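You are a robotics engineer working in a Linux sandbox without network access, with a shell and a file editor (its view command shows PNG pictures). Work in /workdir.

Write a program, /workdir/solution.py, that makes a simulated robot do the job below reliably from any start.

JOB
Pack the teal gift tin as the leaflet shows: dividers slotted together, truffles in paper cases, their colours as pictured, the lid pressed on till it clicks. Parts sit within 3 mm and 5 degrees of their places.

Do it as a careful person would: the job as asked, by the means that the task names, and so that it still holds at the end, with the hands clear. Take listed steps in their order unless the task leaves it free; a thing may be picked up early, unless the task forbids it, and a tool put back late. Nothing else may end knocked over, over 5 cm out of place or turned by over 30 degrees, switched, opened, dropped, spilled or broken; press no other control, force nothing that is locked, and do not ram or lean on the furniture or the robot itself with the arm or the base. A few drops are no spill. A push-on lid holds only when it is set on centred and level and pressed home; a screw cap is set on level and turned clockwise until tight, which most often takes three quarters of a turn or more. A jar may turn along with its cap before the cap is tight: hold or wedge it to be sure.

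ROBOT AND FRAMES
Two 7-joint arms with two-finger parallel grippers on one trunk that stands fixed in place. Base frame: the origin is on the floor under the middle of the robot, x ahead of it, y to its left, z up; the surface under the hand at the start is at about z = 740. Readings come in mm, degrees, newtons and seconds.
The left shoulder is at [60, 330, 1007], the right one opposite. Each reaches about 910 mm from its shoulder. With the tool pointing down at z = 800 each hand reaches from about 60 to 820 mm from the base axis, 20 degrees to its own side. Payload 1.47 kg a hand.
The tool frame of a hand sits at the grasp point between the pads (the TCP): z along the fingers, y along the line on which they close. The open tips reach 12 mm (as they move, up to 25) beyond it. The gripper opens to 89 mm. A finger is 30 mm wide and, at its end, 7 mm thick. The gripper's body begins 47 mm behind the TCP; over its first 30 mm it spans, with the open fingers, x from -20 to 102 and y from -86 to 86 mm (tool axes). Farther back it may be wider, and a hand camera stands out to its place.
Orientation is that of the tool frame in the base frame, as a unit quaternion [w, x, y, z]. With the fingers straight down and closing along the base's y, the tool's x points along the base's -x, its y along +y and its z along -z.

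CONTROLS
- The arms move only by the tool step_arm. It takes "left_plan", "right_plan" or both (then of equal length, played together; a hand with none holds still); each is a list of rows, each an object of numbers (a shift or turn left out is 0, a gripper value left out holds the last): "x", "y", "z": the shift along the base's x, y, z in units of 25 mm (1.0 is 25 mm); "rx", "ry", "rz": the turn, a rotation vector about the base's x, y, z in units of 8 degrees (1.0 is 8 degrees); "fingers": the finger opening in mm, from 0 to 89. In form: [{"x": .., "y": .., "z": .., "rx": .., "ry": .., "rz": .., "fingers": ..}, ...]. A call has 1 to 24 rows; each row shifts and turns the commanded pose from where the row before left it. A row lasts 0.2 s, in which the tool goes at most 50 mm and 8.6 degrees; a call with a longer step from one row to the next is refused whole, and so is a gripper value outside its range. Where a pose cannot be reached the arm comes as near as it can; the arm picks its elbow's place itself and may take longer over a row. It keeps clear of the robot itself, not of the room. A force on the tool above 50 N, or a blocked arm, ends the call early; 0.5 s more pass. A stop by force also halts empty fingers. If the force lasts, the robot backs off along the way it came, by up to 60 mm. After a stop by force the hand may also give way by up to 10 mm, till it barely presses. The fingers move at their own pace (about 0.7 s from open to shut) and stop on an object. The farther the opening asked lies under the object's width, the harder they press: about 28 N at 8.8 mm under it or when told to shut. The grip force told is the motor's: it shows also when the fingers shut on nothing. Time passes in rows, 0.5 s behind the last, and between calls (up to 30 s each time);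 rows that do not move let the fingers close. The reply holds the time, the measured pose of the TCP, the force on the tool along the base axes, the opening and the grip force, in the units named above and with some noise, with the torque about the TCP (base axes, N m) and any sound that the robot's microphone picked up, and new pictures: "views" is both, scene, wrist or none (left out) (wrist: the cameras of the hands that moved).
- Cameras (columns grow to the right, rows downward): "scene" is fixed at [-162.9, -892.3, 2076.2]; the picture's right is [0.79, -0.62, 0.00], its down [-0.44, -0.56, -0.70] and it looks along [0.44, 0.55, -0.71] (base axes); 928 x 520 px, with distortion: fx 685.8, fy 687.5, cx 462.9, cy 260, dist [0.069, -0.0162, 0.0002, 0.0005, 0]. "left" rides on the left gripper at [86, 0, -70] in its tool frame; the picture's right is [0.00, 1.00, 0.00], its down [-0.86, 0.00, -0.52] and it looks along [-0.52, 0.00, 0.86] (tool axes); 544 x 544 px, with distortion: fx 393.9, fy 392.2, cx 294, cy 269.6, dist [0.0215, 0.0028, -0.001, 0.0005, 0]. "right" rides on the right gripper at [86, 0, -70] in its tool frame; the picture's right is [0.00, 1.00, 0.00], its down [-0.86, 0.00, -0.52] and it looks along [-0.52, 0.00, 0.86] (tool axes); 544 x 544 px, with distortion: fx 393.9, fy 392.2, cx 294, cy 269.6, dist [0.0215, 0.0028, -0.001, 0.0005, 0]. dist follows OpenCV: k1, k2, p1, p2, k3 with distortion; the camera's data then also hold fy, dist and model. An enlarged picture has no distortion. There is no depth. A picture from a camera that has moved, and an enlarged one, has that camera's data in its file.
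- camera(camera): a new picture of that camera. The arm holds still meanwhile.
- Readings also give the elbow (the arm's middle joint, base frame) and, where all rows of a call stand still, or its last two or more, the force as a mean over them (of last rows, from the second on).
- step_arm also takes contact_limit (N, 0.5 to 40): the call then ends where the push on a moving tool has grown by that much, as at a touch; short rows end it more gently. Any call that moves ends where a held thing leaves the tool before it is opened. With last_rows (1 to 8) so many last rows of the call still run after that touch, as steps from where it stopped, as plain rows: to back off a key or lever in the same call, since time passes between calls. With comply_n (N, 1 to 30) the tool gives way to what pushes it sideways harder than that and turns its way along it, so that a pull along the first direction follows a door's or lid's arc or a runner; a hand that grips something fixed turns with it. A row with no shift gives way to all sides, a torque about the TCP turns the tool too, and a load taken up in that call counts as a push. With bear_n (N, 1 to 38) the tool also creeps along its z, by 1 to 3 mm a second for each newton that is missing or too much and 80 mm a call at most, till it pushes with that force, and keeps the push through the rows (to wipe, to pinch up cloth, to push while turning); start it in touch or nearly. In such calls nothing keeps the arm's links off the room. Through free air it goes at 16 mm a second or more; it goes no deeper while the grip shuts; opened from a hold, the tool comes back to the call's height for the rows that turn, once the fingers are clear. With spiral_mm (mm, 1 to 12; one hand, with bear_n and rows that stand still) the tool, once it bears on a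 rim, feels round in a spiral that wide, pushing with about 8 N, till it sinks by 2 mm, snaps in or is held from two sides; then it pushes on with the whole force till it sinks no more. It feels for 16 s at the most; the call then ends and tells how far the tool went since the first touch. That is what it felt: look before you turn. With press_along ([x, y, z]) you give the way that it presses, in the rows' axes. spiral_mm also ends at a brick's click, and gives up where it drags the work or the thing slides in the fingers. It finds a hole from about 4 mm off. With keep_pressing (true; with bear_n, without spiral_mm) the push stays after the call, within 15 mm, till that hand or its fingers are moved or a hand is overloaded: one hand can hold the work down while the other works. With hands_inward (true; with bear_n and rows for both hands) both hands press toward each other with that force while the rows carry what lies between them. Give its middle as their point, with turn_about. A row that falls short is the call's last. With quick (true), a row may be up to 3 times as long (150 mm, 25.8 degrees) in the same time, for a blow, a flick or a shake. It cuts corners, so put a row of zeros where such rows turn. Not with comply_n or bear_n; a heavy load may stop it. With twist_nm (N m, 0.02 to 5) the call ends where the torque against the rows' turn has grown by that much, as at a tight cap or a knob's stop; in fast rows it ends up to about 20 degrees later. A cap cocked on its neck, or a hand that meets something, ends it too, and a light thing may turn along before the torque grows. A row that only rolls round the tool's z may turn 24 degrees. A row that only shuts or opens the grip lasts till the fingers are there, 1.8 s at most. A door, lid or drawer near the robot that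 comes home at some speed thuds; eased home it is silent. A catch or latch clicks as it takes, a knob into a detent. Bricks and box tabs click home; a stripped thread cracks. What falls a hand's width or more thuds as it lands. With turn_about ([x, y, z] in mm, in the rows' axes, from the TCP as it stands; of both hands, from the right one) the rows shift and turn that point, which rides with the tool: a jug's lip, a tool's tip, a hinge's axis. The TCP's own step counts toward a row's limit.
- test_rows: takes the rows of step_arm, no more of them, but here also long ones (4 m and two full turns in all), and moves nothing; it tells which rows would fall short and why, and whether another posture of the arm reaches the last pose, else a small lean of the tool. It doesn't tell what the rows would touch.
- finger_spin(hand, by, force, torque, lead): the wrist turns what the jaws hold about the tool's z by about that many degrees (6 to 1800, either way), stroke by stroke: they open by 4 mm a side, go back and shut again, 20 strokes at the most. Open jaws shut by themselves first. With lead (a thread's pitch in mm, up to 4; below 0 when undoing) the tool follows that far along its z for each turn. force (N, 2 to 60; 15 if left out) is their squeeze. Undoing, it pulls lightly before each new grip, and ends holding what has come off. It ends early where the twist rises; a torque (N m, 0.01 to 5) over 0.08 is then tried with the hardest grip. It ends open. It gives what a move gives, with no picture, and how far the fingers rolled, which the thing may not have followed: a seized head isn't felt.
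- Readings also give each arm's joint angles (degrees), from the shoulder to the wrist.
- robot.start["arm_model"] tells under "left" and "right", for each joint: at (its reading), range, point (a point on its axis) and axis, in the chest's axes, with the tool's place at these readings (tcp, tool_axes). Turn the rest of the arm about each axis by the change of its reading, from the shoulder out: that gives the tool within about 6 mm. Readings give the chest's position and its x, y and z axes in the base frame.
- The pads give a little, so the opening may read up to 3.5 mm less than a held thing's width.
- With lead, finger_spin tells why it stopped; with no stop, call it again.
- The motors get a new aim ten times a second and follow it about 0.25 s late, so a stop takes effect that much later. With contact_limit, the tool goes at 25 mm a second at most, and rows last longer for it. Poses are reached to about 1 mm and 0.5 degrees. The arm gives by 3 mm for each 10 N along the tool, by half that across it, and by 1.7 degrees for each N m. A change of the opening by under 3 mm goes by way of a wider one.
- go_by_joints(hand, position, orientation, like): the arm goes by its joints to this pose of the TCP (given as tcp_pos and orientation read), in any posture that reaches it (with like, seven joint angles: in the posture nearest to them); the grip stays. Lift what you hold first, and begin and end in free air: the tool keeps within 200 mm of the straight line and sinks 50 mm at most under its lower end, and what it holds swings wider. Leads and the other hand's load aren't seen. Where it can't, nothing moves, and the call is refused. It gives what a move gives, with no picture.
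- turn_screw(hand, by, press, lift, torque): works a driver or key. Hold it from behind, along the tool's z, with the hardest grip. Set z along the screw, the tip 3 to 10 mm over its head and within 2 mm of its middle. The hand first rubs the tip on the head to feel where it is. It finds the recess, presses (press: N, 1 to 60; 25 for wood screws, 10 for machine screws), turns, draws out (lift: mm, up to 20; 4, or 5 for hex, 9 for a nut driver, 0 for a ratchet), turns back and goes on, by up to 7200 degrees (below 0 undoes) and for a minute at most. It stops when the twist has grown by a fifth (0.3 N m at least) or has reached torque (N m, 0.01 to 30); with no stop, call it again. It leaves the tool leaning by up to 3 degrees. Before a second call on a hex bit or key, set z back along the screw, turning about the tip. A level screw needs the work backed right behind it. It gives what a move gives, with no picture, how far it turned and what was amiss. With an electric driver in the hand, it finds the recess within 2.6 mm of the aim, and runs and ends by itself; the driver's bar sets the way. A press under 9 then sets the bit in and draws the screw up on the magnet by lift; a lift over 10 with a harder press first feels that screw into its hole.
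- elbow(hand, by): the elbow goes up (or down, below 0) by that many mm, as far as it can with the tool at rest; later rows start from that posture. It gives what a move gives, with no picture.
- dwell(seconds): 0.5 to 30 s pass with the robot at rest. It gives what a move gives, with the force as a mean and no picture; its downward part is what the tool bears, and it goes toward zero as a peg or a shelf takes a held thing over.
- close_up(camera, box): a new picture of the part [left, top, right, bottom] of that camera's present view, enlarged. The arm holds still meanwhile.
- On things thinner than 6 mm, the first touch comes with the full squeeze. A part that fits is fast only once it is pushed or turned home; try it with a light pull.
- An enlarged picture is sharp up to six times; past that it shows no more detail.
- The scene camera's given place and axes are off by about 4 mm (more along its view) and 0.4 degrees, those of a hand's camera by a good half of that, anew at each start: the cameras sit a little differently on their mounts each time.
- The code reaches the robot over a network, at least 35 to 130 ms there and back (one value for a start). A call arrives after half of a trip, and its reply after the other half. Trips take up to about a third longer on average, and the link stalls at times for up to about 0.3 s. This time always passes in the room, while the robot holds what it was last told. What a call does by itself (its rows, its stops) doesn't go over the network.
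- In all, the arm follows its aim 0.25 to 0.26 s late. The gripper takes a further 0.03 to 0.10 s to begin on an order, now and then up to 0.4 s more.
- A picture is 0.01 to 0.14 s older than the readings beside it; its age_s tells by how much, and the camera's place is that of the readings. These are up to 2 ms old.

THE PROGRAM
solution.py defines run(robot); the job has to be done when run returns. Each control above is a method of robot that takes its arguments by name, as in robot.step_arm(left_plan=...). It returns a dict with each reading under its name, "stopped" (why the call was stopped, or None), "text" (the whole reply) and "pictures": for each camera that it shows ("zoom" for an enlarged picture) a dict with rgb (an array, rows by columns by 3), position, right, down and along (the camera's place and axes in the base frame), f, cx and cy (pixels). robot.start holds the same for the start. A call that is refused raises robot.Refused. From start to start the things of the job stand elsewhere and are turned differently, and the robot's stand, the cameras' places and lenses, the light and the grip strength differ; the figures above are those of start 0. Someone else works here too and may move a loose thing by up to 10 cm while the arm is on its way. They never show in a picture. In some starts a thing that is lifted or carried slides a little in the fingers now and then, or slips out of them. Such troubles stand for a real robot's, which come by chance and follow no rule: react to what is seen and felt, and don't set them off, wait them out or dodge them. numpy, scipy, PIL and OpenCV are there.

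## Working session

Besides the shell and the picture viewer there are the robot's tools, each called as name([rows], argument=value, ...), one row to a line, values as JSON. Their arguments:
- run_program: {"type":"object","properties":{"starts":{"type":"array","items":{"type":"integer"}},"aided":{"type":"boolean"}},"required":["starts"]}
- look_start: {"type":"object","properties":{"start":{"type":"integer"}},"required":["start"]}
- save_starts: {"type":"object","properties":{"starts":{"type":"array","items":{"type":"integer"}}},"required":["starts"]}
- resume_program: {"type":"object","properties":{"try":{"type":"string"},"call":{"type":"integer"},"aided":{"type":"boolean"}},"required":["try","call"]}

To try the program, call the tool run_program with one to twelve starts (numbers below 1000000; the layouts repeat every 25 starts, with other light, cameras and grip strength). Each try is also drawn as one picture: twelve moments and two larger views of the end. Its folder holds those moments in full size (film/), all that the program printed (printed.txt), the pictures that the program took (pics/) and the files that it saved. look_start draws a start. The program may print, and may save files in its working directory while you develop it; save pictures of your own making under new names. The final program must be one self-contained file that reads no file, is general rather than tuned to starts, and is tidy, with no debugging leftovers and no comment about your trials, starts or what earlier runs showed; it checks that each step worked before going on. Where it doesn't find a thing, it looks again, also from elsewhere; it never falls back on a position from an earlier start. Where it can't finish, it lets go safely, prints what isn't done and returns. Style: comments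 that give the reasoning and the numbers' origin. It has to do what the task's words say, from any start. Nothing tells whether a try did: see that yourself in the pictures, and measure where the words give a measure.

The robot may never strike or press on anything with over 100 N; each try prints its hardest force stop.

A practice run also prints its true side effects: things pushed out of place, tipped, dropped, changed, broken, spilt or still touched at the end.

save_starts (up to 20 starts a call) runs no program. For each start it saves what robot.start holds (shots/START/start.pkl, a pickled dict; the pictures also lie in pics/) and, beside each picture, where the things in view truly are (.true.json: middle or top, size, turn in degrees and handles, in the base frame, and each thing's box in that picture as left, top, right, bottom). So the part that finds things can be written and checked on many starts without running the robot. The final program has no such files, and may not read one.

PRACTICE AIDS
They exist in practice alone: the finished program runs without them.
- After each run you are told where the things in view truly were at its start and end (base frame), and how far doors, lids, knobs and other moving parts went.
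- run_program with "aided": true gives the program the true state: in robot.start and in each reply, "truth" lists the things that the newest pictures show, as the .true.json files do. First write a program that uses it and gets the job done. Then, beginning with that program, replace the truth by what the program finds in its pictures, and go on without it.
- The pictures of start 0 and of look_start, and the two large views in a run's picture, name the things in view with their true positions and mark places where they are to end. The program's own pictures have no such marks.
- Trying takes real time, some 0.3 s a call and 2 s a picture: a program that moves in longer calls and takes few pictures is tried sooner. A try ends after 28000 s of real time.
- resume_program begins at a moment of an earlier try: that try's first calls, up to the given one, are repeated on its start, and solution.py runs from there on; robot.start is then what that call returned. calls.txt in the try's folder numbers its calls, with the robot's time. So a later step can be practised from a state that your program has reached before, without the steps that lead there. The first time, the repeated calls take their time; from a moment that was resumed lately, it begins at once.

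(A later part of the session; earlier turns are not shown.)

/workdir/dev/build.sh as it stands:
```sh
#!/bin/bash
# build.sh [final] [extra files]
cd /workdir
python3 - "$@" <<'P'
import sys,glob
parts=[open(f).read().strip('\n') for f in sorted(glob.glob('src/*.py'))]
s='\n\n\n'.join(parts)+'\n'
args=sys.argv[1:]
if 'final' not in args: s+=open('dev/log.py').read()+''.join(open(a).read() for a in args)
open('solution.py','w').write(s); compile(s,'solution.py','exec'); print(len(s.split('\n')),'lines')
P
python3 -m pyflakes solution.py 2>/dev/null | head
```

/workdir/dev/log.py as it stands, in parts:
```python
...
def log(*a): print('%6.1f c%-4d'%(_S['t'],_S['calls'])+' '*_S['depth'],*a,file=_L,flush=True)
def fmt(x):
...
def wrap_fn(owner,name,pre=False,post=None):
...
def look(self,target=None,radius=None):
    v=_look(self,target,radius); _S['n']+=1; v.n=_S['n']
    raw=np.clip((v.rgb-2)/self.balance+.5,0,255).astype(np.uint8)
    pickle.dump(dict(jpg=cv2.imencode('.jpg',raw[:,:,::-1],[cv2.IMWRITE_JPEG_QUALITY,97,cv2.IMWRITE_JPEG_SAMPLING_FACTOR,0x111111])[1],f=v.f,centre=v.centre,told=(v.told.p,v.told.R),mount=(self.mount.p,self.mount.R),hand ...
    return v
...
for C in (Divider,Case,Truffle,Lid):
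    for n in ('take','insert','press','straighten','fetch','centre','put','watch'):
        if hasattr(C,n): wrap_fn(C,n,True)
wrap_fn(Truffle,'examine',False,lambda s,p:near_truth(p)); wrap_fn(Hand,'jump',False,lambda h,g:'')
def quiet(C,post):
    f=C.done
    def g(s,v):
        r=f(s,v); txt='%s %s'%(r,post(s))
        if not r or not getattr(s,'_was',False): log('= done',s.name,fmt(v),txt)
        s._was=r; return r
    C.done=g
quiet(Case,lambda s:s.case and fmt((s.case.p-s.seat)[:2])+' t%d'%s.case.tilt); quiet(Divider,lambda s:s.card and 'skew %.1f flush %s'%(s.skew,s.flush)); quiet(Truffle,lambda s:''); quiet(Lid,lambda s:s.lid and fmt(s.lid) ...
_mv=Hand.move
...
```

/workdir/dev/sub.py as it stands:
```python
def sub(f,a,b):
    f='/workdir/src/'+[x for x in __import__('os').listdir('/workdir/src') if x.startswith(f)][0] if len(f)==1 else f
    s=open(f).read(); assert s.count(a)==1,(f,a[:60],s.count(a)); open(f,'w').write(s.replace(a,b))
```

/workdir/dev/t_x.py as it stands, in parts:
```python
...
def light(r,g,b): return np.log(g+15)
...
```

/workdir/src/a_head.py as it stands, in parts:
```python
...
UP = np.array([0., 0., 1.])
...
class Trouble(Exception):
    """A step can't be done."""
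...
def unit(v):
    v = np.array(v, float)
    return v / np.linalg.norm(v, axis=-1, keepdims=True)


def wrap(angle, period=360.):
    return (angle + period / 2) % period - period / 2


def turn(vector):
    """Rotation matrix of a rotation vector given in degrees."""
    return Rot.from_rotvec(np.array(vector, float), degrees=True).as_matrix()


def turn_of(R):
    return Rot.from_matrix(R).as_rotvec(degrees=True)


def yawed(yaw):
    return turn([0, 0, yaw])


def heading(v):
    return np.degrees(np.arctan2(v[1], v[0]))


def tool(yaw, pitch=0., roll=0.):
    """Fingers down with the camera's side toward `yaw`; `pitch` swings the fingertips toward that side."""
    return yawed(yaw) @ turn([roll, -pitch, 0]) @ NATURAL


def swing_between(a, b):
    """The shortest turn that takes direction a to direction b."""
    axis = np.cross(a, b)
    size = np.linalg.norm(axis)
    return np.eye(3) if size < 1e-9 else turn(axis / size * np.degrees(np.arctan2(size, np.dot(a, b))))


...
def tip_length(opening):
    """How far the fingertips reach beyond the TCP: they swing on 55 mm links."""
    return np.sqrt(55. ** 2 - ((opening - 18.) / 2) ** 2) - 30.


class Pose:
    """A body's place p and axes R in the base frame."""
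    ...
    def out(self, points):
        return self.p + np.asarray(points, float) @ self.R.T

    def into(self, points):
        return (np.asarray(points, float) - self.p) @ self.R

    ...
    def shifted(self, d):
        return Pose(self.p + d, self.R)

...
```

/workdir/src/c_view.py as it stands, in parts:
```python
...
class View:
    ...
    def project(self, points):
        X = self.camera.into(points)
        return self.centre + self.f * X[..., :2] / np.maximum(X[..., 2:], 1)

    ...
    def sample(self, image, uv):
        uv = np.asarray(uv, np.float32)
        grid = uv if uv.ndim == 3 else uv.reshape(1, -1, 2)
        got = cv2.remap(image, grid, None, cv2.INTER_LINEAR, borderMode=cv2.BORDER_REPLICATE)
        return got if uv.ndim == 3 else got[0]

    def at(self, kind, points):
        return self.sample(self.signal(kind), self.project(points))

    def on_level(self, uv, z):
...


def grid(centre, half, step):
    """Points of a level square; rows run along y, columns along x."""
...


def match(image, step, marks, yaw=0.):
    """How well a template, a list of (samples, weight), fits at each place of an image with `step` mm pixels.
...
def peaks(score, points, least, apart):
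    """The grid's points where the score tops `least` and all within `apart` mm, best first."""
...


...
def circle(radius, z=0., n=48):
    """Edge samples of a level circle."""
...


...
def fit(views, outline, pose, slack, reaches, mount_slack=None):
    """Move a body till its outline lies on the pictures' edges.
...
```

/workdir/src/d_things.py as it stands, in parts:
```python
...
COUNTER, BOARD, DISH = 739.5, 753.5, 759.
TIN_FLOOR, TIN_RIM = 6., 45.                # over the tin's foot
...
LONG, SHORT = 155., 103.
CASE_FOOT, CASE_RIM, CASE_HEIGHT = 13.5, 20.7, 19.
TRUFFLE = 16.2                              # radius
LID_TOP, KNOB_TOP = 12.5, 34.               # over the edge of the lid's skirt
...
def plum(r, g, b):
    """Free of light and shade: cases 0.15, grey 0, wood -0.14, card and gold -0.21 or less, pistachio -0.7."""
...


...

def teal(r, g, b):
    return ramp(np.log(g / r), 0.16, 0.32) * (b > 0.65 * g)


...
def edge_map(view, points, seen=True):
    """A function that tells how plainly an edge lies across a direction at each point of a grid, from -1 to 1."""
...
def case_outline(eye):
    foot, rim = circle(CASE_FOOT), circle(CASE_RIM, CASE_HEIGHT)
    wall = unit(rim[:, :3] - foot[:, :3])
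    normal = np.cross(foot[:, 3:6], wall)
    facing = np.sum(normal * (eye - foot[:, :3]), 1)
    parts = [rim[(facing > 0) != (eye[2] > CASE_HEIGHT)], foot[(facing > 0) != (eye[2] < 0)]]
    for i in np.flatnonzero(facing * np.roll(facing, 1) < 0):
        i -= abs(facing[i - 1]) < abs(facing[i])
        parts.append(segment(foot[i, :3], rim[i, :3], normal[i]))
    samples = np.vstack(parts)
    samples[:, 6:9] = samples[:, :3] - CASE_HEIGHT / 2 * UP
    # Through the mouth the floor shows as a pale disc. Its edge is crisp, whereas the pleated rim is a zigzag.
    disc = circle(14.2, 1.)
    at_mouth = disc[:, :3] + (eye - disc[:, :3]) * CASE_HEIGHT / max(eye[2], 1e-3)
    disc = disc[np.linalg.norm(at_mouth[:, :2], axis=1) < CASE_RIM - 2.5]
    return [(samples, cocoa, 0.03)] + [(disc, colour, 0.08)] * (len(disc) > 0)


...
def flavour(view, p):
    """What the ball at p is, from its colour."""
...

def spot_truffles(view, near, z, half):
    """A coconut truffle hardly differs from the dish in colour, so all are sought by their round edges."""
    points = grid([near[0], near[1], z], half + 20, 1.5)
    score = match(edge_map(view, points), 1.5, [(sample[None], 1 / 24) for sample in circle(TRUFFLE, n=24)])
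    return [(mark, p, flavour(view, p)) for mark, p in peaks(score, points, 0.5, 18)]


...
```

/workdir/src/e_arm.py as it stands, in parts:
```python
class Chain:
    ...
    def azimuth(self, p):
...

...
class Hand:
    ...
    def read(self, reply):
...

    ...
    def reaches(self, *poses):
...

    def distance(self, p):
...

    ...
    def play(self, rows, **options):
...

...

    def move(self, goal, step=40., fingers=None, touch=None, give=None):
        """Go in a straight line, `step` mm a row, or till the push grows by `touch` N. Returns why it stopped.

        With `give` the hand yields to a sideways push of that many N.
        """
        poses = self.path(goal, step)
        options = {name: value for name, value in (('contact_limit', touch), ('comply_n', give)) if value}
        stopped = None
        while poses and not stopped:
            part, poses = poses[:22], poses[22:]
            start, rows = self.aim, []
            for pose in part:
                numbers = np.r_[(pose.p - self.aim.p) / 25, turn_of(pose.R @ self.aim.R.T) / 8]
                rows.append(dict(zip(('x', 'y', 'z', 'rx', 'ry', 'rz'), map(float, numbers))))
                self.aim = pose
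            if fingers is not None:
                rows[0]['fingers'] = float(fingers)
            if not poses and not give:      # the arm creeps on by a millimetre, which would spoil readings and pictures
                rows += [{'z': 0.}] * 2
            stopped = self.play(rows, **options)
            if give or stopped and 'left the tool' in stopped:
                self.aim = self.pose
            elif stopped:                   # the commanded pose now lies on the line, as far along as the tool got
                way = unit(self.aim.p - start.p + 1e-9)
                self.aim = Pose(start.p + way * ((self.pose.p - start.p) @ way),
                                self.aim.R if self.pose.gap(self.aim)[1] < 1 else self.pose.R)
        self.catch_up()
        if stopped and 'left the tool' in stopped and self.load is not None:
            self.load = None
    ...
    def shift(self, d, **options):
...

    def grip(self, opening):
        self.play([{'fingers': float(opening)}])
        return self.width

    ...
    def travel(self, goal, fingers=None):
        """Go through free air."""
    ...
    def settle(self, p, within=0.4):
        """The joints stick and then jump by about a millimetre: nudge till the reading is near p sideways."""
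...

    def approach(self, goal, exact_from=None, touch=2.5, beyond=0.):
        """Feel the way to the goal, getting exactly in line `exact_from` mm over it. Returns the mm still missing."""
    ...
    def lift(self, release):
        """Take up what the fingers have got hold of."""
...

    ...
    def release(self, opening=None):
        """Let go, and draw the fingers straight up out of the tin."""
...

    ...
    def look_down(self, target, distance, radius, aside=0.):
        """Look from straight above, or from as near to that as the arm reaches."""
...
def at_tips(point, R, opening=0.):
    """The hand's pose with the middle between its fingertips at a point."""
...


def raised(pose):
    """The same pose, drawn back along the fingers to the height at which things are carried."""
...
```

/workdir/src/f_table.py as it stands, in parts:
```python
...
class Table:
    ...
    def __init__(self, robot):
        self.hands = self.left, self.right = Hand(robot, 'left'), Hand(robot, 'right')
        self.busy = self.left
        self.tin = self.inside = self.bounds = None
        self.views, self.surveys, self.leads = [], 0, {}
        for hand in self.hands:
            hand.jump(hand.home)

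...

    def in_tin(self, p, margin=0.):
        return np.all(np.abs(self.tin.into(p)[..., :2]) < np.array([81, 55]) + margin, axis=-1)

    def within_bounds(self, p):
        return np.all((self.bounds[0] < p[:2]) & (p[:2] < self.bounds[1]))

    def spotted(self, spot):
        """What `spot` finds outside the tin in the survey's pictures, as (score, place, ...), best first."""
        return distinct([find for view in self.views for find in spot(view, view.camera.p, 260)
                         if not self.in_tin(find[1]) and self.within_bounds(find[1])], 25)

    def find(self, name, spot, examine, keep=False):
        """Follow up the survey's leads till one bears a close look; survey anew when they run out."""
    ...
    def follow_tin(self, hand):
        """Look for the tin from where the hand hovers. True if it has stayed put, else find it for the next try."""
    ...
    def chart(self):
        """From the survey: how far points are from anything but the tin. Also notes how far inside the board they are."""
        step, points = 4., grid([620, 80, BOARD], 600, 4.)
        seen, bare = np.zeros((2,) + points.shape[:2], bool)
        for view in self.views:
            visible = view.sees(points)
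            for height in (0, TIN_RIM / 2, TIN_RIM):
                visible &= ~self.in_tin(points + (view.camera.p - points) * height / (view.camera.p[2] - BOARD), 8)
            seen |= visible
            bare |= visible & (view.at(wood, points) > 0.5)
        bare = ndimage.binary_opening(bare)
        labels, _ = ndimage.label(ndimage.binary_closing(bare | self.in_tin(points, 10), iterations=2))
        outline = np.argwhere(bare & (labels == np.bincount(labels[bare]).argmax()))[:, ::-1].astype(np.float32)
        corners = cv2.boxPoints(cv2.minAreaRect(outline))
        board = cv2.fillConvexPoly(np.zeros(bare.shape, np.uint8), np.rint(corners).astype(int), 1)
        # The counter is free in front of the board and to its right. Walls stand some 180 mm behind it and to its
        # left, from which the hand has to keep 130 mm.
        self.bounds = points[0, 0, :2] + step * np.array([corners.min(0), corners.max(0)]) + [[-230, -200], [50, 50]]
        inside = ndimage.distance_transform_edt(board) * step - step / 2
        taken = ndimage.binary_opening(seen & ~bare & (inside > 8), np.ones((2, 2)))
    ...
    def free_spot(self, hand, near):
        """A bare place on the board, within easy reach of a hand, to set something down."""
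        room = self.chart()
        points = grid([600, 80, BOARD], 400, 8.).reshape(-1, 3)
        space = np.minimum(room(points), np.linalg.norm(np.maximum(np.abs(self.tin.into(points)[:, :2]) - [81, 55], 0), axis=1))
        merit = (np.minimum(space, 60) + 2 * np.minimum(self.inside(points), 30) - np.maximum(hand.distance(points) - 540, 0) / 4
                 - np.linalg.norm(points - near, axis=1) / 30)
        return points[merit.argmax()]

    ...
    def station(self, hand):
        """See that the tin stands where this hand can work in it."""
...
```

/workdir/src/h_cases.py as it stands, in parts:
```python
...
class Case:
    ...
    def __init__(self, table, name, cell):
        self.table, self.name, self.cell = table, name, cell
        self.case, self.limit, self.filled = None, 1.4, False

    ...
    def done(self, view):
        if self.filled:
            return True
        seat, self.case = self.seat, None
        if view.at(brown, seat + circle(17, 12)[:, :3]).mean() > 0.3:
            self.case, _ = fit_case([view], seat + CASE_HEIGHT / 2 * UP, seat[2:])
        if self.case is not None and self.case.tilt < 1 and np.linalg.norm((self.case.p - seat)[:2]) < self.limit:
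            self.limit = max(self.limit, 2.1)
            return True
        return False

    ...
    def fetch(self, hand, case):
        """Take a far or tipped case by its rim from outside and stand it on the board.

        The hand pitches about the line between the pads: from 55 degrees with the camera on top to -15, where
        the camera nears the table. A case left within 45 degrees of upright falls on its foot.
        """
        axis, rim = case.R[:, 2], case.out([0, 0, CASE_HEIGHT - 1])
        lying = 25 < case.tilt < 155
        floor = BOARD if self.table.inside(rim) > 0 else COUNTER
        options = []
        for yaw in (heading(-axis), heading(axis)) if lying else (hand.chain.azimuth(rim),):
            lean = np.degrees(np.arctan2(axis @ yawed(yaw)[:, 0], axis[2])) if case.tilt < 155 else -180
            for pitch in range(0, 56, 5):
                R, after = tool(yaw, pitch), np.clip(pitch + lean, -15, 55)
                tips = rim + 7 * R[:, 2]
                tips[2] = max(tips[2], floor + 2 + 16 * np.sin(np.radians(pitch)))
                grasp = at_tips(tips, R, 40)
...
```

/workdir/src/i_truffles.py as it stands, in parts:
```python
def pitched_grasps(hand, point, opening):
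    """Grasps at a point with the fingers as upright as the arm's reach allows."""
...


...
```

```bash
cd /workdir && python3 - <<'E'
exec(open('dev/sub.py').read())
sub('d','''def teal(r, g, b):''','''def light(r, g, b):
    return np.log(g + 15)


def shade(r, g, b):
    return -light(r, g, b)


def nutty(r, g, b):
    return -plum(r + 12, g + 12, b + 12)


def teal(r, g, b):''')
sub('d','''def spot_truffles(view, near, z, half):
    """A coconut truffle hardly differs from the dish in colour, so all are sought by their round edges."""
    points = grid([near[0], near[1], z], half + 20, 1.5)
    score = match(edge_map(view, points), 1.5, [(sample[None], 1 / 24) for sample in circle(TRUFFLE, n=24)])
    return [(mark, p, flavour(view, p)) for mark, p in peaks(score, points, 0.5, 18)]
''','''def roundness(view, near, radius, half, step):
    """How plainly a level circle shows round each point within `half` mm, and those points."""
    points, rim = grid(near, half + radius + 4, step), int((radius + 4) / step)
    score = match(edge_map(view, points), step, [(sample[None], 1 / 24) for sample in circle(radius, n=24)])
    return score[rim:-rim, rim:-rim], points[rim:-rim, rim:-rim]


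def spot_truffles(view, near, half):
    """A coconut truffle hardly differs from the dish in colour, so all are sought by their round edges."""
    return [(mark, p, flavour(view, p)) for mark, p in peaks(*roundness(view, near, TRUFFLE, half, 1.5), 0.6, 18)]


def best_ring(view, kind, near, radius, half):
    """The middle of the level circle across which a signal drops best all round."""
    points, around = grid(near, half, 0.4).reshape(-1, 1, 3), circle(1, n=72)[:, :3]
    drop = view.at(kind, points + (radius - 0.9) * around) - view.at(kind, points + (radius + 0.9) * around)
    return points[np.tanh(drop / 0.12).mean(1).argmax(), 0]


def spot_filling(view, floor):
    """The flavour of the truffle in a cell, its middle and the middle of its case's rim; None without a truffle.

    An empty case is as round and brown as a dark truffle, but shows the disc of its floor without a break.
    """
    ball, points = roundness(view, floor + TRUFFLE_SEAT * UP, TRUFFLE, 8, 0.6)
    kind = flavour(view, points.reshape(-1, 3)[ball.argmax()])
    if kind and ball.max() > 0.74 and (kind != 'dark' or roundness(view, floor + UP, CASE_FLOOR, 8, 0.6)[0].max() < 0.96):
        signal = {'dark': shade, 'coconut': light, 'pistachio': nutty}[kind]
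        middle = best_ring(view, signal, floor + TRUFFLE_SEAT * UP, TRUFFLE - 0.3, 7)
        return kind, middle, best_ring(view, cocoa, middle + (CASE_HEIGHT - TRUFFLE_SEAT) * UP, CASE_RIM + 0.6, 3.2)
''')
sub('d',"CASE_FOOT, CASE_RIM, CASE_HEIGHT = 13.5, 20.7, 19.\nTRUFFLE = 16.2                              # radius",
"CASE_FOOT, CASE_FLOOR, CASE_RIM = 13.5, 14.2, 20.7      # radii\nCASE_HEIGHT = 19.\nTRUFFLE, TRUFFLE_STANDS = 16.2, 15.3        # its radius, and its middle over its flat foot\nTRUFFLE_SEAT = 16.7                         # its middle over the foot of its case")
sub('d',"disc = circle(14.2, 1.)","disc = circle(CASE_FLOOR, 1.)")
sub('e',"touch=None, give=None):","touch=None, give=None, bear=None):")
sub('e',"With `give` the hand yields to a sideways push of that many N.","With `give` the hand yields to a sideways push of that many N; with `bear` it keeps pressing down that hard.")
sub('e',"options = {name: value for name, value in (('contact_limit', touch), ('comply_n', give)) if value}","options = {name: value for name, value in (('contact_limit', touch), ('comply_n', give), ('bear_n', bear)) if value}")
sub('e',"if give or stopped and 'left the tool' in stopped:","if give or bear or stopped and 'left the tool' in stopped:")
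sub('e',"""        self.play([{'fingers': float(opening)}])
""","""        self.play([{'fingers': float(opening)}] + [{'z': 0.}] * 2)      # the gripper may begin 0.4 s late
""")
sub('h',"self.case, self.limit, self.filled = None, 1.4, False","self.case, self.limit, self.filling = None, 1.4, None")
sub('h',"""        if self.filled:
            return True
        seat, self.case = self.seat, None
""","""        seat, self.case = self.seat, None
        self.filling = spot_filling(view, seat) if self.table.truffles_begun else None
        if self.filling:
            return True
""")
sub('f',"        self.views, self.surveys, self.leads = [], 0, {}\n","        self.views, self.surveys, self.leads = [], 0, {}\n        self.truffles_begun = False\n")
open('src/i_truffles.py','w').write('''def pitched_grasps(hand, point, opening, yaw=None):
    """Grasps at a point with the fingers as upright as the arm's reach allows."""
    outward = hand.chain.azimuth(point)
    twist = turn([0, 0, 0 if yaw is None else outward - yaw])
    grasps = (at_tips(point, tool(outward, pitch) @ twist, opening) for pitch in range(0, 42, 3))
    return (grasp for grasp in grasps if hand.reaches(grasp, raised(grasp), grasp.shifted(20 * UP)))


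class Truffle:
    """A step: a truffle goes into a case. The fingers don't fit into the case, so it is let go just over it.

    The pads flick a truffle as they spring back, and it rolls; least so from the lightest grip on its very middle.
    """

    WIDTH, SQUEEZE = 31., 0.8               # the opening on a truffle, and how much less is asked: some 1.5 N
    PAST_MIDDLE = 0.7                       # so far the fingertips reach round it
    LET_GO = 35.                            # from 36 mm the fingers would push the cell's sides
    CAP = 14.                               # the opening that rests on its top and leaves the fingers room to move

    def __init__(self, table, name, case, kind):
        self.table, self.name, self.case, self.kind = table, name, case, kind
        self.limit, self.misses = 2.1, 0

    @property
    def seat(self):
        return self.case.seat + TRUFFLE_SEAT * UP

    @property
    def offsets(self):
        """How far the truffle and its case are off the middle of the cell."""
        return (np.array(self.case.filling[1:]) - self.seat) * [1, 1, 0]

    def done(self, view):
        if self.case.filling and self.case.filling[0] == self.kind and np.linalg.norm(self.offsets, axis=1).max() < self.limit:
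            self.limit = max(self.limit, 2.9)
            return True
        return False

    def work(self):
        self.table.truffles_begun = True
        if not self.case.filling:
            self.put(*self.take(*self.table.find(self.kind + ' truffle', self.leads, self.examine)))
        elif self.case.filling[0] == self.kind:
            self.nudge(self.table.station(self.table.busy))
        else:
            raise Trouble('a truffle of another colour has fallen into its case')

    def leads(self, view, near, half):
        """The leaflet behind the board shows truffles too."""
        return [(score, p) for score, p, kind in spot_truffles(view, np.r_[near[:2], DISH + TRUFFLE_STANDS], half)
                if kind == self.kind and not self.table.on_leaflet(p)]

    def locate(self, views, p, half):
        """With two pictures the height is found as well, for a truffle that has rolled off the dish."""
        finds = [find for find in spot_truffles(views[-1], p, half) if find[2] == self.kind]
        if finds:
            middle = min(finds, key=lambda find: np.linalg.norm(find[1] - p))[1]
            truffle, share = fit(views, truffle_outline, Pose(middle, np.eye(3)), [4, 4, 8 * len(views[1:]), 0, 0, 0], [4, 3, 2])
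            return truffle.p if share > 0.4 else None

    def examine(self, p):
        table = self.table
        hand = table.station(table.right if table.right.distance(p) < 780 else table.left)
        views = [hand.look_down(p, 210, 60)]
        p = self.locate(views, p, 35)
        if p is None:
            return None
        p = views[0].on_level(views[0].project(p), table.ground(p) + TRUFFLE_STANDS)[0]
        grasp = self.grasp(hand, p, [other for _, other, _ in spot_truffles(views[0], p, 60) if np.linalg.norm(other - p) > 20])
        hand.travel(raised(grasp), fingers=46)
        views.append(hand.look(p, 55))
        p = self.locate(views, p, 12)
        if p is not None:
            ground = min((COUNTER, BOARD, DISH, BOARD + LID_TOP), key=lambda z: abs(z + TRUFFLE_STANDS - p[2]))
            if abs(ground + TRUFFLE_STANDS - p[2]) < 2.5:
                p[2] = ground + TRUFFLE_STANDS
            return hand, p, grasp.R

    def grasp(self, hand, p, others):
        """The way round in which the open fingers have room beside the tin and the other truffles."""
        fingers = np.array([[x, y, 0] for x in (-16, 0, 16) for y in (-30, -23, 23, 30)])
        options = []
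        for aside in range(-90, 90, 15):
            yaw = hand.chain.azimuth(p) + aside
            points = p + fingers @ yawed(yaw).T
            room = min([self.table.off_tin(points).min(), 4] + [np.linalg.norm(points - other, axis=1).min() - TRUFFLE for other in others])
            options.append((room - abs(wrap(aside - 60 * self.misses, 180)) / 45, yaw))
        for _, yaw in sorted(options, reverse=True):
            for grasp in pitched_grasps(hand, p, self.WIDTH, yaw):
                return grasp
        raise Trouble('the truffle is out of reach')

    def take(self, hand, p, R):
        """A first pinch tells the truffle's width between these facets, so that the second can be light."""
        grasp = at_tips(p + self.PAST_MIDDLE * R[:, 2], R, self.WIDTH)
        if hand.approach(grasp, 18) < 2.5:
            hand.settle(grasp.p)
            hand.grip(self.WIDTH - 2.5)
        width = hand.width
        if not -1.7 < width - self.WIDTH < 2.5:
            self.misses += 1
            hand.release(46)
            raise Trouble('the fingers missed the truffle')
        hand.grip(width + 4)
        hand.grip(width - self.SQUEEZE)
        held = hand.pose.into(p) * [1, 0, 1]
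        hand.lift(self.LET_GO)
        return hand, held

    def goal(self, hand, held, lean):
        """The fingers close along the tin. They go down to the case's rim in a middle cell, but at an end wall they
        thicken 8 mm from their tips, and stay that much under the tin's rim."""
        yaws = hand.outward(self.seat, self.table.tin.yaw + np.array([90, -90]))
        R = turn(lean) @ tool(yaws[0])
        tips = TIN_RIM - 7 if abs(self.case.cell[0]) > 1 else TIN_FLOOR + CASE_HEIGHT + 1.8
        tips += BOARD + 16 * np.sin(np.radians(np.linalg.norm(lean)))
        pose = Pose(self.seat - R @ held, R)
        return pose.shifted((tips - pose.out([0, 0, tip_length(self.WIDTH)])[2]) * UP)

    def put(self, hand, held):
        lean = turn_of(swing_between(-UP, hand.aim.R[:, 2]))
        for point in self.table.way_round(hand.tips, self.case.cell):
            pose = raised(Pose(point, self.goal(hand, held, lean).R))
            if hand.reaches(pose):
                hand.travel(pose)
        for _ in range(4):
            hand.travel(raised(self.goal(hand, held, lean)))
            steady, view = self.table.follow_tin(hand)
            self.watch(hand, view, held)
            goal = self.goal(hand, held, lean)
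            if steady and hand.approach(goal, 3 + max(BOARD + TIN_RIM - 7 - goal.out([0, 0, 25])[2], 3), touch=2) < 3:
                hand.settle(goal.p)
                hand.release()
                return
        raise Trouble('the truffle will not go in')

    def watch(self, hand, view, held):
        """So light a grip doesn't show in the opening, but the hand's camera sees what is between the fingers."""
        expected = hand.pose.out(held)
        truffle, share = fit([view], truffle_outline, Pose(expected, hand.pose.R), [4, 0, 0, 0, 0, 0], [5, 3, 2])
        self.seen = (share, hand.pose.into(truffle.p) - held, flavour(view, expected))

    def nudge(self, hand):
        """Rest both fingertips on the truffle's top, so that it can't roll, and draw it along with its case."""
        self.limit = min(self.limit + 0.2, 2.7)
        start, way = self.offsets[0], -self.offsets.mean(0)
        R = tool(hand.outward(self.seat, heading(way) + np.array([90, -90]))[0])
        hand.travel(raised(at_tips(self.seat + start, R)), fingers=self.CAP)
        if self.table.follow_tin(hand)[0]:
            hand.approach(at_tips(self.seat + start + 14.3 * UP, R, self.CAP), 5, touch=1.5, beyond=2)
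            hand.move(hand.aim, bear=2.5)
            hand.shift(way + 0.5 * unit(way), step=1, bear=2.5)
            hand.shift(15 * UP, step=5)
''')
sub('f','''    def within_bounds(self, p):''','''    def off_tin(self, p):
        """How far points are outside the tin; below 0 they are inside."""
        beyond = np.abs(self.tin.into(p)[..., :2]) - [81, 55]
        return np.linalg.norm(np.maximum(beyond, 0), axis=-1) + np.minimum(beyond.max(-1), 0)

    def way_round(self, start, cell):
        """Points that lead round the tin to a cell, so that a part that slips won't fall into another one."""
        (x, y, _), side = self.tin.into(start), 85 * np.sign(cell[1])
        end = np.copysign(111, x + cell[0])
        corners = [] if y / side > 0.8 else [(end, side)] if abs(x) > 100 else [(end, -side), (end, side)]
        return [self.tin.out([*point, 0]) for point in corners + [(cell[0], side)]]

    def ground(self, p):
        return BOARD if self.inside(p) > 0 else COUNTER

    def on_leaflet(self, p):
        return p[0] > self.bounds[1][0] - 55 and self.inside(p) <= 0

    def within_bounds(self, p):''')
sub('f','''    def in_tin(self, p, margin=0.):
        return np.all(np.abs(self.tin.into(p)[..., :2]) < np.array([81, 55]) + margin, axis=-1)

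''','')
sub('f',"if not self.in_tin(find[1]) and","if self.off_tin(find[1]) > 0 and")
sub('f',"visible &= ~self.in_tin(points + (view.camera.p - points) * height / (view.camera.p[2] - BOARD), 8)","visible &= self.off_tin(points + (view.camera.p - points) * height / (view.camera.p[2] - BOARD)) > 8")
sub('f',"bare | self.in_tin(points, 10)","bare | (self.off_tin(points) < 10)")
sub('f',"np.minimum(room(points), np.linalg.norm(np.maximum(np.abs(self.tin.into(points)[:, :2]) - [81, 55], 0), axis=1))","np.minimum(room(points), self.off_tin(points))")
sub('h',"floor = BOARD if self.table.inside(rim) > 0 else COUNTER","floor = self.table.ground(rim)")
s=open('dev/log.py').read()
s=s.replace("'centre','put','watch'):","'centre','put','watch','nudge'):").replace("quiet(Truffle,lambda s:'')","quiet(Truffle,lambda s:s.case.filling and '%s %s'%(s.case.filling[0],s.offsets[:,:2].ravel().round(1)))")
s=s.replace("wrap_fn(Truffle,'examine'","wrap_fn(Truffle,'watch',False,lambda s,h,v,held:'%s TRUE %s'%(fmt(s.seen),fmt(h.pose.into(min(_S['truth'],key=lambda t:np.linalg.norm(t['centre']-h.tips))['centre'])-held) if _S['truth'] else '')); wrap_fn(Truffle,'examine'")
s=s.replace("if hasattr(C,n): wrap_fn","if hasattr(C,n) and (C,n)!=(Truffle,'watch'): wrap_fn")
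open('dev/log.py','w').write(s)
E
grep -n "in_tin\|filled" src/*.py; dev/build.sh; grep -n "done paper case 6" runs/022_start{1,2,8,10,12,14}/log.txt | grep True | cut -c1-80
```

```text
1809 lines
runs/022_start1/log.txt:196: 687.8 c479  = done paper case 6 v076 True [-0.6 -1.
runs/022_start2/log.txt:161: 528.9 c331  = done paper case 6 v063 True [-0.9 -0.
runs/022_start8/log.txt:166: 549.8 c344  = done paper case 6 v059 True [-0.3  0.
runs/022_start10/log.txt:158: 517.5 c339  = done paper case 6 v059 True [-0.2 -0
runs/022_start12/log.txt:203: 688.3 c422  = done paper case 6 v092 True [-0.3  0
runs/022_start14/log.txt:190: 644.7 c432  = done paper case 6 v066 True [0.7 0.7
```

```bash
cd /workdir && ls && wc -l src/*.py && cat dev/build.sh
```

```text
dev
pics
runs
shots
solution.py
src
start0
tab.py
v
  110 src/a_head.py
  186 src/c_view.py
  306 src/d_things.py
  267 src/e_arm.py
  252 src/f_table.py
  148 src/g_dividers.py
  133 src/h_cases.py
  153 src/i_truffles.py
   87 src/j_lid.py
   47 src/k_run.py
 1689 total
#!/bin/bash
# build.sh [final] [extra files]
cd /workdir
python3 - "$@" <<'P'
import sys,glob
parts=[open(f).read().strip('\n') for f in sorted(glob.glob('src/*.py'))]
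s='\n\n\n'.join(parts)+'\n'
args=sys.argv[1:]
if 'final' not in args: s+=open('dev/log.py').read()+''.join(open(a).read() for a in args)
open('solution.py','w').write(s); compile(s,'solution.py','exec'); print(len(s.split('\n')),'lines')
P
python3 -m pyflakes solution.py 2>/dev/null | head
```

```bash
cd /workdir && cat src/i_truffles.py src/k_run.py
```

```text
def pitched_grasps(hand, point, opening, yaw=None):
    """Grasps at a point with the fingers as upright as the arm's reach allows."""
    outward = hand.chain.azimuth(point)
    twist = turn([0, 0, 0 if yaw is None else outward - yaw])
    grasps = (at_tips(point, tool(outward, pitch) @ twist, opening) for pitch in range(0, 42, 3))
    return (grasp for grasp in grasps if hand.reaches(grasp, raised(grasp), grasp.shifted(20 * UP)))


class Truffle:
    """A step: a truffle goes into a case. The fingers don't fit into the case, so it is let go just over it.

    The pads flick a truffle as they spring back, and it rolls; least so from the lightest grip on its very middle.
    """

    WIDTH, SQUEEZE = 31., 0.8               # the opening on a truffle, and how much less is asked: some 1.5 N
    PAST_MIDDLE = 0.7                       # so far the fingertips reach round it
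    LET_GO = 35.                            # from 36 mm the fingers would push the cell's sides
    CAP = 14.                               # the opening that rests on its top and leaves the fingers room to move

    def __init__(self, table, name, case, kind):
        self.table, self.name, self.case, self.kind = table, name, case, kind
        self.limit, self.misses = 2.1, 0

    @property
    def seat(self):
        return self.case.seat + TRUFFLE_SEAT * UP

    @property
    def offsets(self):
        """How far the truffle and its case are off the middle of the cell."""
        return (np.array(self.case.filling[1:]) - self.seat) * [1, 1, 0]

    def done(self, view):
        if self.case.filling and self.case.filling[0] == self.kind and np.linalg.norm(self.offsets, axis=1).max() < self.limit:
            self.limit = max(self.limit, 2.9)
            return True
        return False

    def work(self):
        self.table.truffles_begun = True
        if not self.case.filling:
            self.put(*self.take(*self.table.find(self.kind + ' truffle', self.leads, self.examine)))
        elif self.case.filling[0] == self.kind:
            self.nudge(self.table.station(self.table.busy))
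        else:
            raise Trouble('a truffle of another colour has fallen into its case')

    def leads(self, view, near, half):
        """The leaflet behind the board shows truffles too."""
        return [(score, p) for score, p, kind in spot_truffles(view, np.r_[near[:2], DISH + TRUFFLE_STANDS], half)
                if kind == self.kind and not self.table.on_leaflet(p)]

    def locate(self, views, p, half):
        """With two pictures the height is found as well, for a truffle that has rolled off the dish."""
        finds = [find for find in spot_truffles(views[-1], p, half) if find[2] == self.kind]
        if finds:
            middle = min(finds, key=lambda find: np.linalg.norm(find[1] - p))[1]
            truffle, share = fit(views, truffle_outline, Pose(middle, np.eye(3)), [4, 4, 8 * len(views[1:]), 0, 0, 0], [4, 3, 2])
            return truffle.p if share > 0.4 else None

    def examine(self, p):
        table = self.table
        hand = table.station(table.right if table.right.distance(p) < 780 else table.left)
        views = [hand.look_down(p, 210, 60)]
        p = self.locate(views, p, 35)
        if p is None:
            return None
        p = views[0].on_level(views[0].project(p), table.ground(p) + TRUFFLE_STANDS)[0]
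        grasp = self.grasp(hand, p, [other for _, other, _ in spot_truffles(views[0], p, 60) if np.linalg.norm(other - p) > 20])
        hand.travel(raised(grasp), fingers=46)
        views.append(hand.look(p, 55))
        p = self.locate(views, p, 12)
        if p is not None:
            ground = min((COUNTER, BOARD, DISH, BOARD + LID_TOP), key=lambda z: abs(z + TRUFFLE_STANDS - p[2]))
            if abs(ground + TRUFFLE_STANDS - p[2]) < 2.5:
                p[2] = ground + TRUFFLE_STANDS
            return hand, p, grasp.R

    def grasp(self, hand, p, others):
        """The way round in which the open fingers have room beside the tin and the other truffles."""
        fingers = np.array([[x, y, 0] for x in (-16, 0, 16) for y in (-30, -23, 23, 30)])
        options = []
        for aside in range(-90, 90, 15):
            yaw = hand.chain.azimuth(p) + aside
            points = p + fingers @ yawed(yaw).T
            room = min([self.table.off_tin(points).min(), 4] + [np.linalg.norm(points - other, axis=1).min() - TRUFFLE for other in others])
            options.append((room - abs(wrap(aside - 60 * self.misses, 180)) / 45, yaw))
        for _, yaw in sorted(options, reverse=True):
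            for grasp in pitched_grasps(hand, p, self.WIDTH, yaw):
                return grasp
        raise Trouble('the truffle is out of reach')

    def take(self, hand, p, R):
        """A first pinch tells the truffle's width between these facets, so that the second can be light."""
        grasp = at_tips(p + self.PAST_MIDDLE * R[:, 2], R, self.WIDTH)
        if hand.approach(grasp, 18) < 2.5:
            hand.settle(grasp.p)
            hand.grip(self.WIDTH - 2.5)
        width = hand.width
        if not -1.7 < width - self.WIDTH < 2.5:
            self.misses += 1
            hand.release(46)
            raise Trouble('the fingers missed the truffle')
        hand.grip(width + 4)
        hand.grip(width - self.SQUEEZE)
        held = hand.pose.into(p) * [1, 0, 1]
        hand.lift(self.LET_GO)
        return hand, held

    def goal(self, hand, held, lean):
        """The fingers close along the tin. They go down to the case's rim in a middle cell, but at an end wall they
        thicken 8 mm from their tips, and stay that much under the tin's rim."""
        yaws = hand.outward(self.seat, self.table.tin.yaw + np.array([90, -90]))
        R = turn(lean) @ tool(yaws[0])
        tips = TIN_RIM - 7 if abs(self.case.cell[0]) > 1 else TIN_FLOOR + CASE_HEIGHT + 1.8
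        tips += BOARD + 16 * np.sin(np.radians(np.linalg.norm(lean)))
        pose = Pose(self.seat - R @ held, R)
        return pose.shifted((tips - pose.out([0, 0, tip_length(self.WIDTH)])[2]) * UP)

    def put(self, hand, held):
        lean = turn_of(swing_between(-UP, hand.aim.R[:, 2]))
        for point in self.table.way_round(hand.tips, self.case.cell):
            pose = raised(Pose(point, self.goal(hand, held, lean).R))
            if hand.reaches(pose):
                hand.travel(pose)
        for _ in range(4):
            hand.travel(raised(self.goal(hand, held, lean)))
            steady, view = self.table.follow_tin(hand)
            self.watch(hand, view, held)
            goal = self.goal(hand, held, lean)
            if steady and hand.approach(goal, 3 + max(BOARD + TIN_RIM - 7 - goal.out([0, 0, 25])[2], 3), touch=2) < 3:
                hand.settle(goal.p)
                hand.release()
                return
        raise Trouble('the truffle will not go in')

    def watch(self, hand, view, held):
        """So light a grip doesn't show in the opening, but the hand's camera sees what is between the fingers."""
        expected = hand.pose.out(held)
        truffle, share = fit([view], truffle_outline, Pose(expected, hand.pose.R), [4, 0, 0, 0, 0, 0], [5, 3, 2])
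        self.seen = (share, hand.pose.into(truffle.p) - held, flavour(view, expected))

    def nudge(self, hand):
        """Rest both fingertips on the truffle's top, so that it can't roll, and draw it along with its case."""
        self.limit = min(self.limit + 0.2, 2.7)
        start, way = self.offsets[0], -self.offsets.mean(0)
        R = tool(hand.outward(self.seat, heading(way) + np.array([90, -90]))[0])
        hand.travel(raised(at_tips(self.seat + start, R)), fingers=self.CAP)
        if self.table.follow_tin(hand)[0]:
            hand.approach(at_tips(self.seat + start + 14.3 * UP, R, self.CAP), 5, touch=1.5, beyond=2)
            hand.move(hand.aim, bear=2.5)
            hand.shift(way + 0.5 * unit(way), step=1, bear=2.5)
            hand.shift(15 * UP, step=5)
def plan(table):
    """The leaflet's steps, in its order."""
    dividers = [Divider(table, 'the long divider', LONG, 0, 0), Divider(table, 'the first short divider', SHORT, 26, 90),
                Divider(table, 'the second short divider', SHORT, -26, 90)]
    cases = [Case(table, f'paper case {n}', cell) for n, (cell, _) in enumerate(CELLS, 1)]
    truffles = [Truffle(table, f'truffle {n} ({kind})', case, kind)
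                for n, (case, (_, kind)) in enumerate(zip(cases, CELLS), 1)]
    return dividers + cases + truffles + [Lid(table)]


def pack(table, steps, left):
    """Look into the tin, work on the first step that isn't done, and look again. `left` keeps what remains to do."""
    lid, tries = steps[-1], dict.fromkeys(steps, 0)
    while True:
        view = table.inspect()
        due = next((step for step in ([lid] if lid.covers(view) else steps) if not step.done(view)), None)
        if due is None:
            return
        left[:] = steps[steps.index(due):]
        tries[due] += 1
        if tries[due] > 8:
            raise Trouble(f'{due.name} did not work out')
        try:
            due.work()
        except Trouble as trouble:
            tries[due] += 4 * isinstance(trouble, Lost)         # the table has been searched twice over by then
            print(f'{due.name}: {trouble}; trying again')
            table.busy.put_back()


def run(robot):
    table = Table(robot)
    steps = plan(table)
    left = steps[:]
    try:
        table.find_tin()
        table.chart()
        table.station(table.left)
        for hand in table.hands[::-1]:
            table.calibrate(hand)
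        pack(table, steps, left)
        print('The tin is packed.')
    except Trouble as trouble:
        print(f'Stopped: {trouble}. Not done:', ', '.join(step.name for step in left))
    for hand in table.hands:
        hand.put_back()
        hand.park()
```

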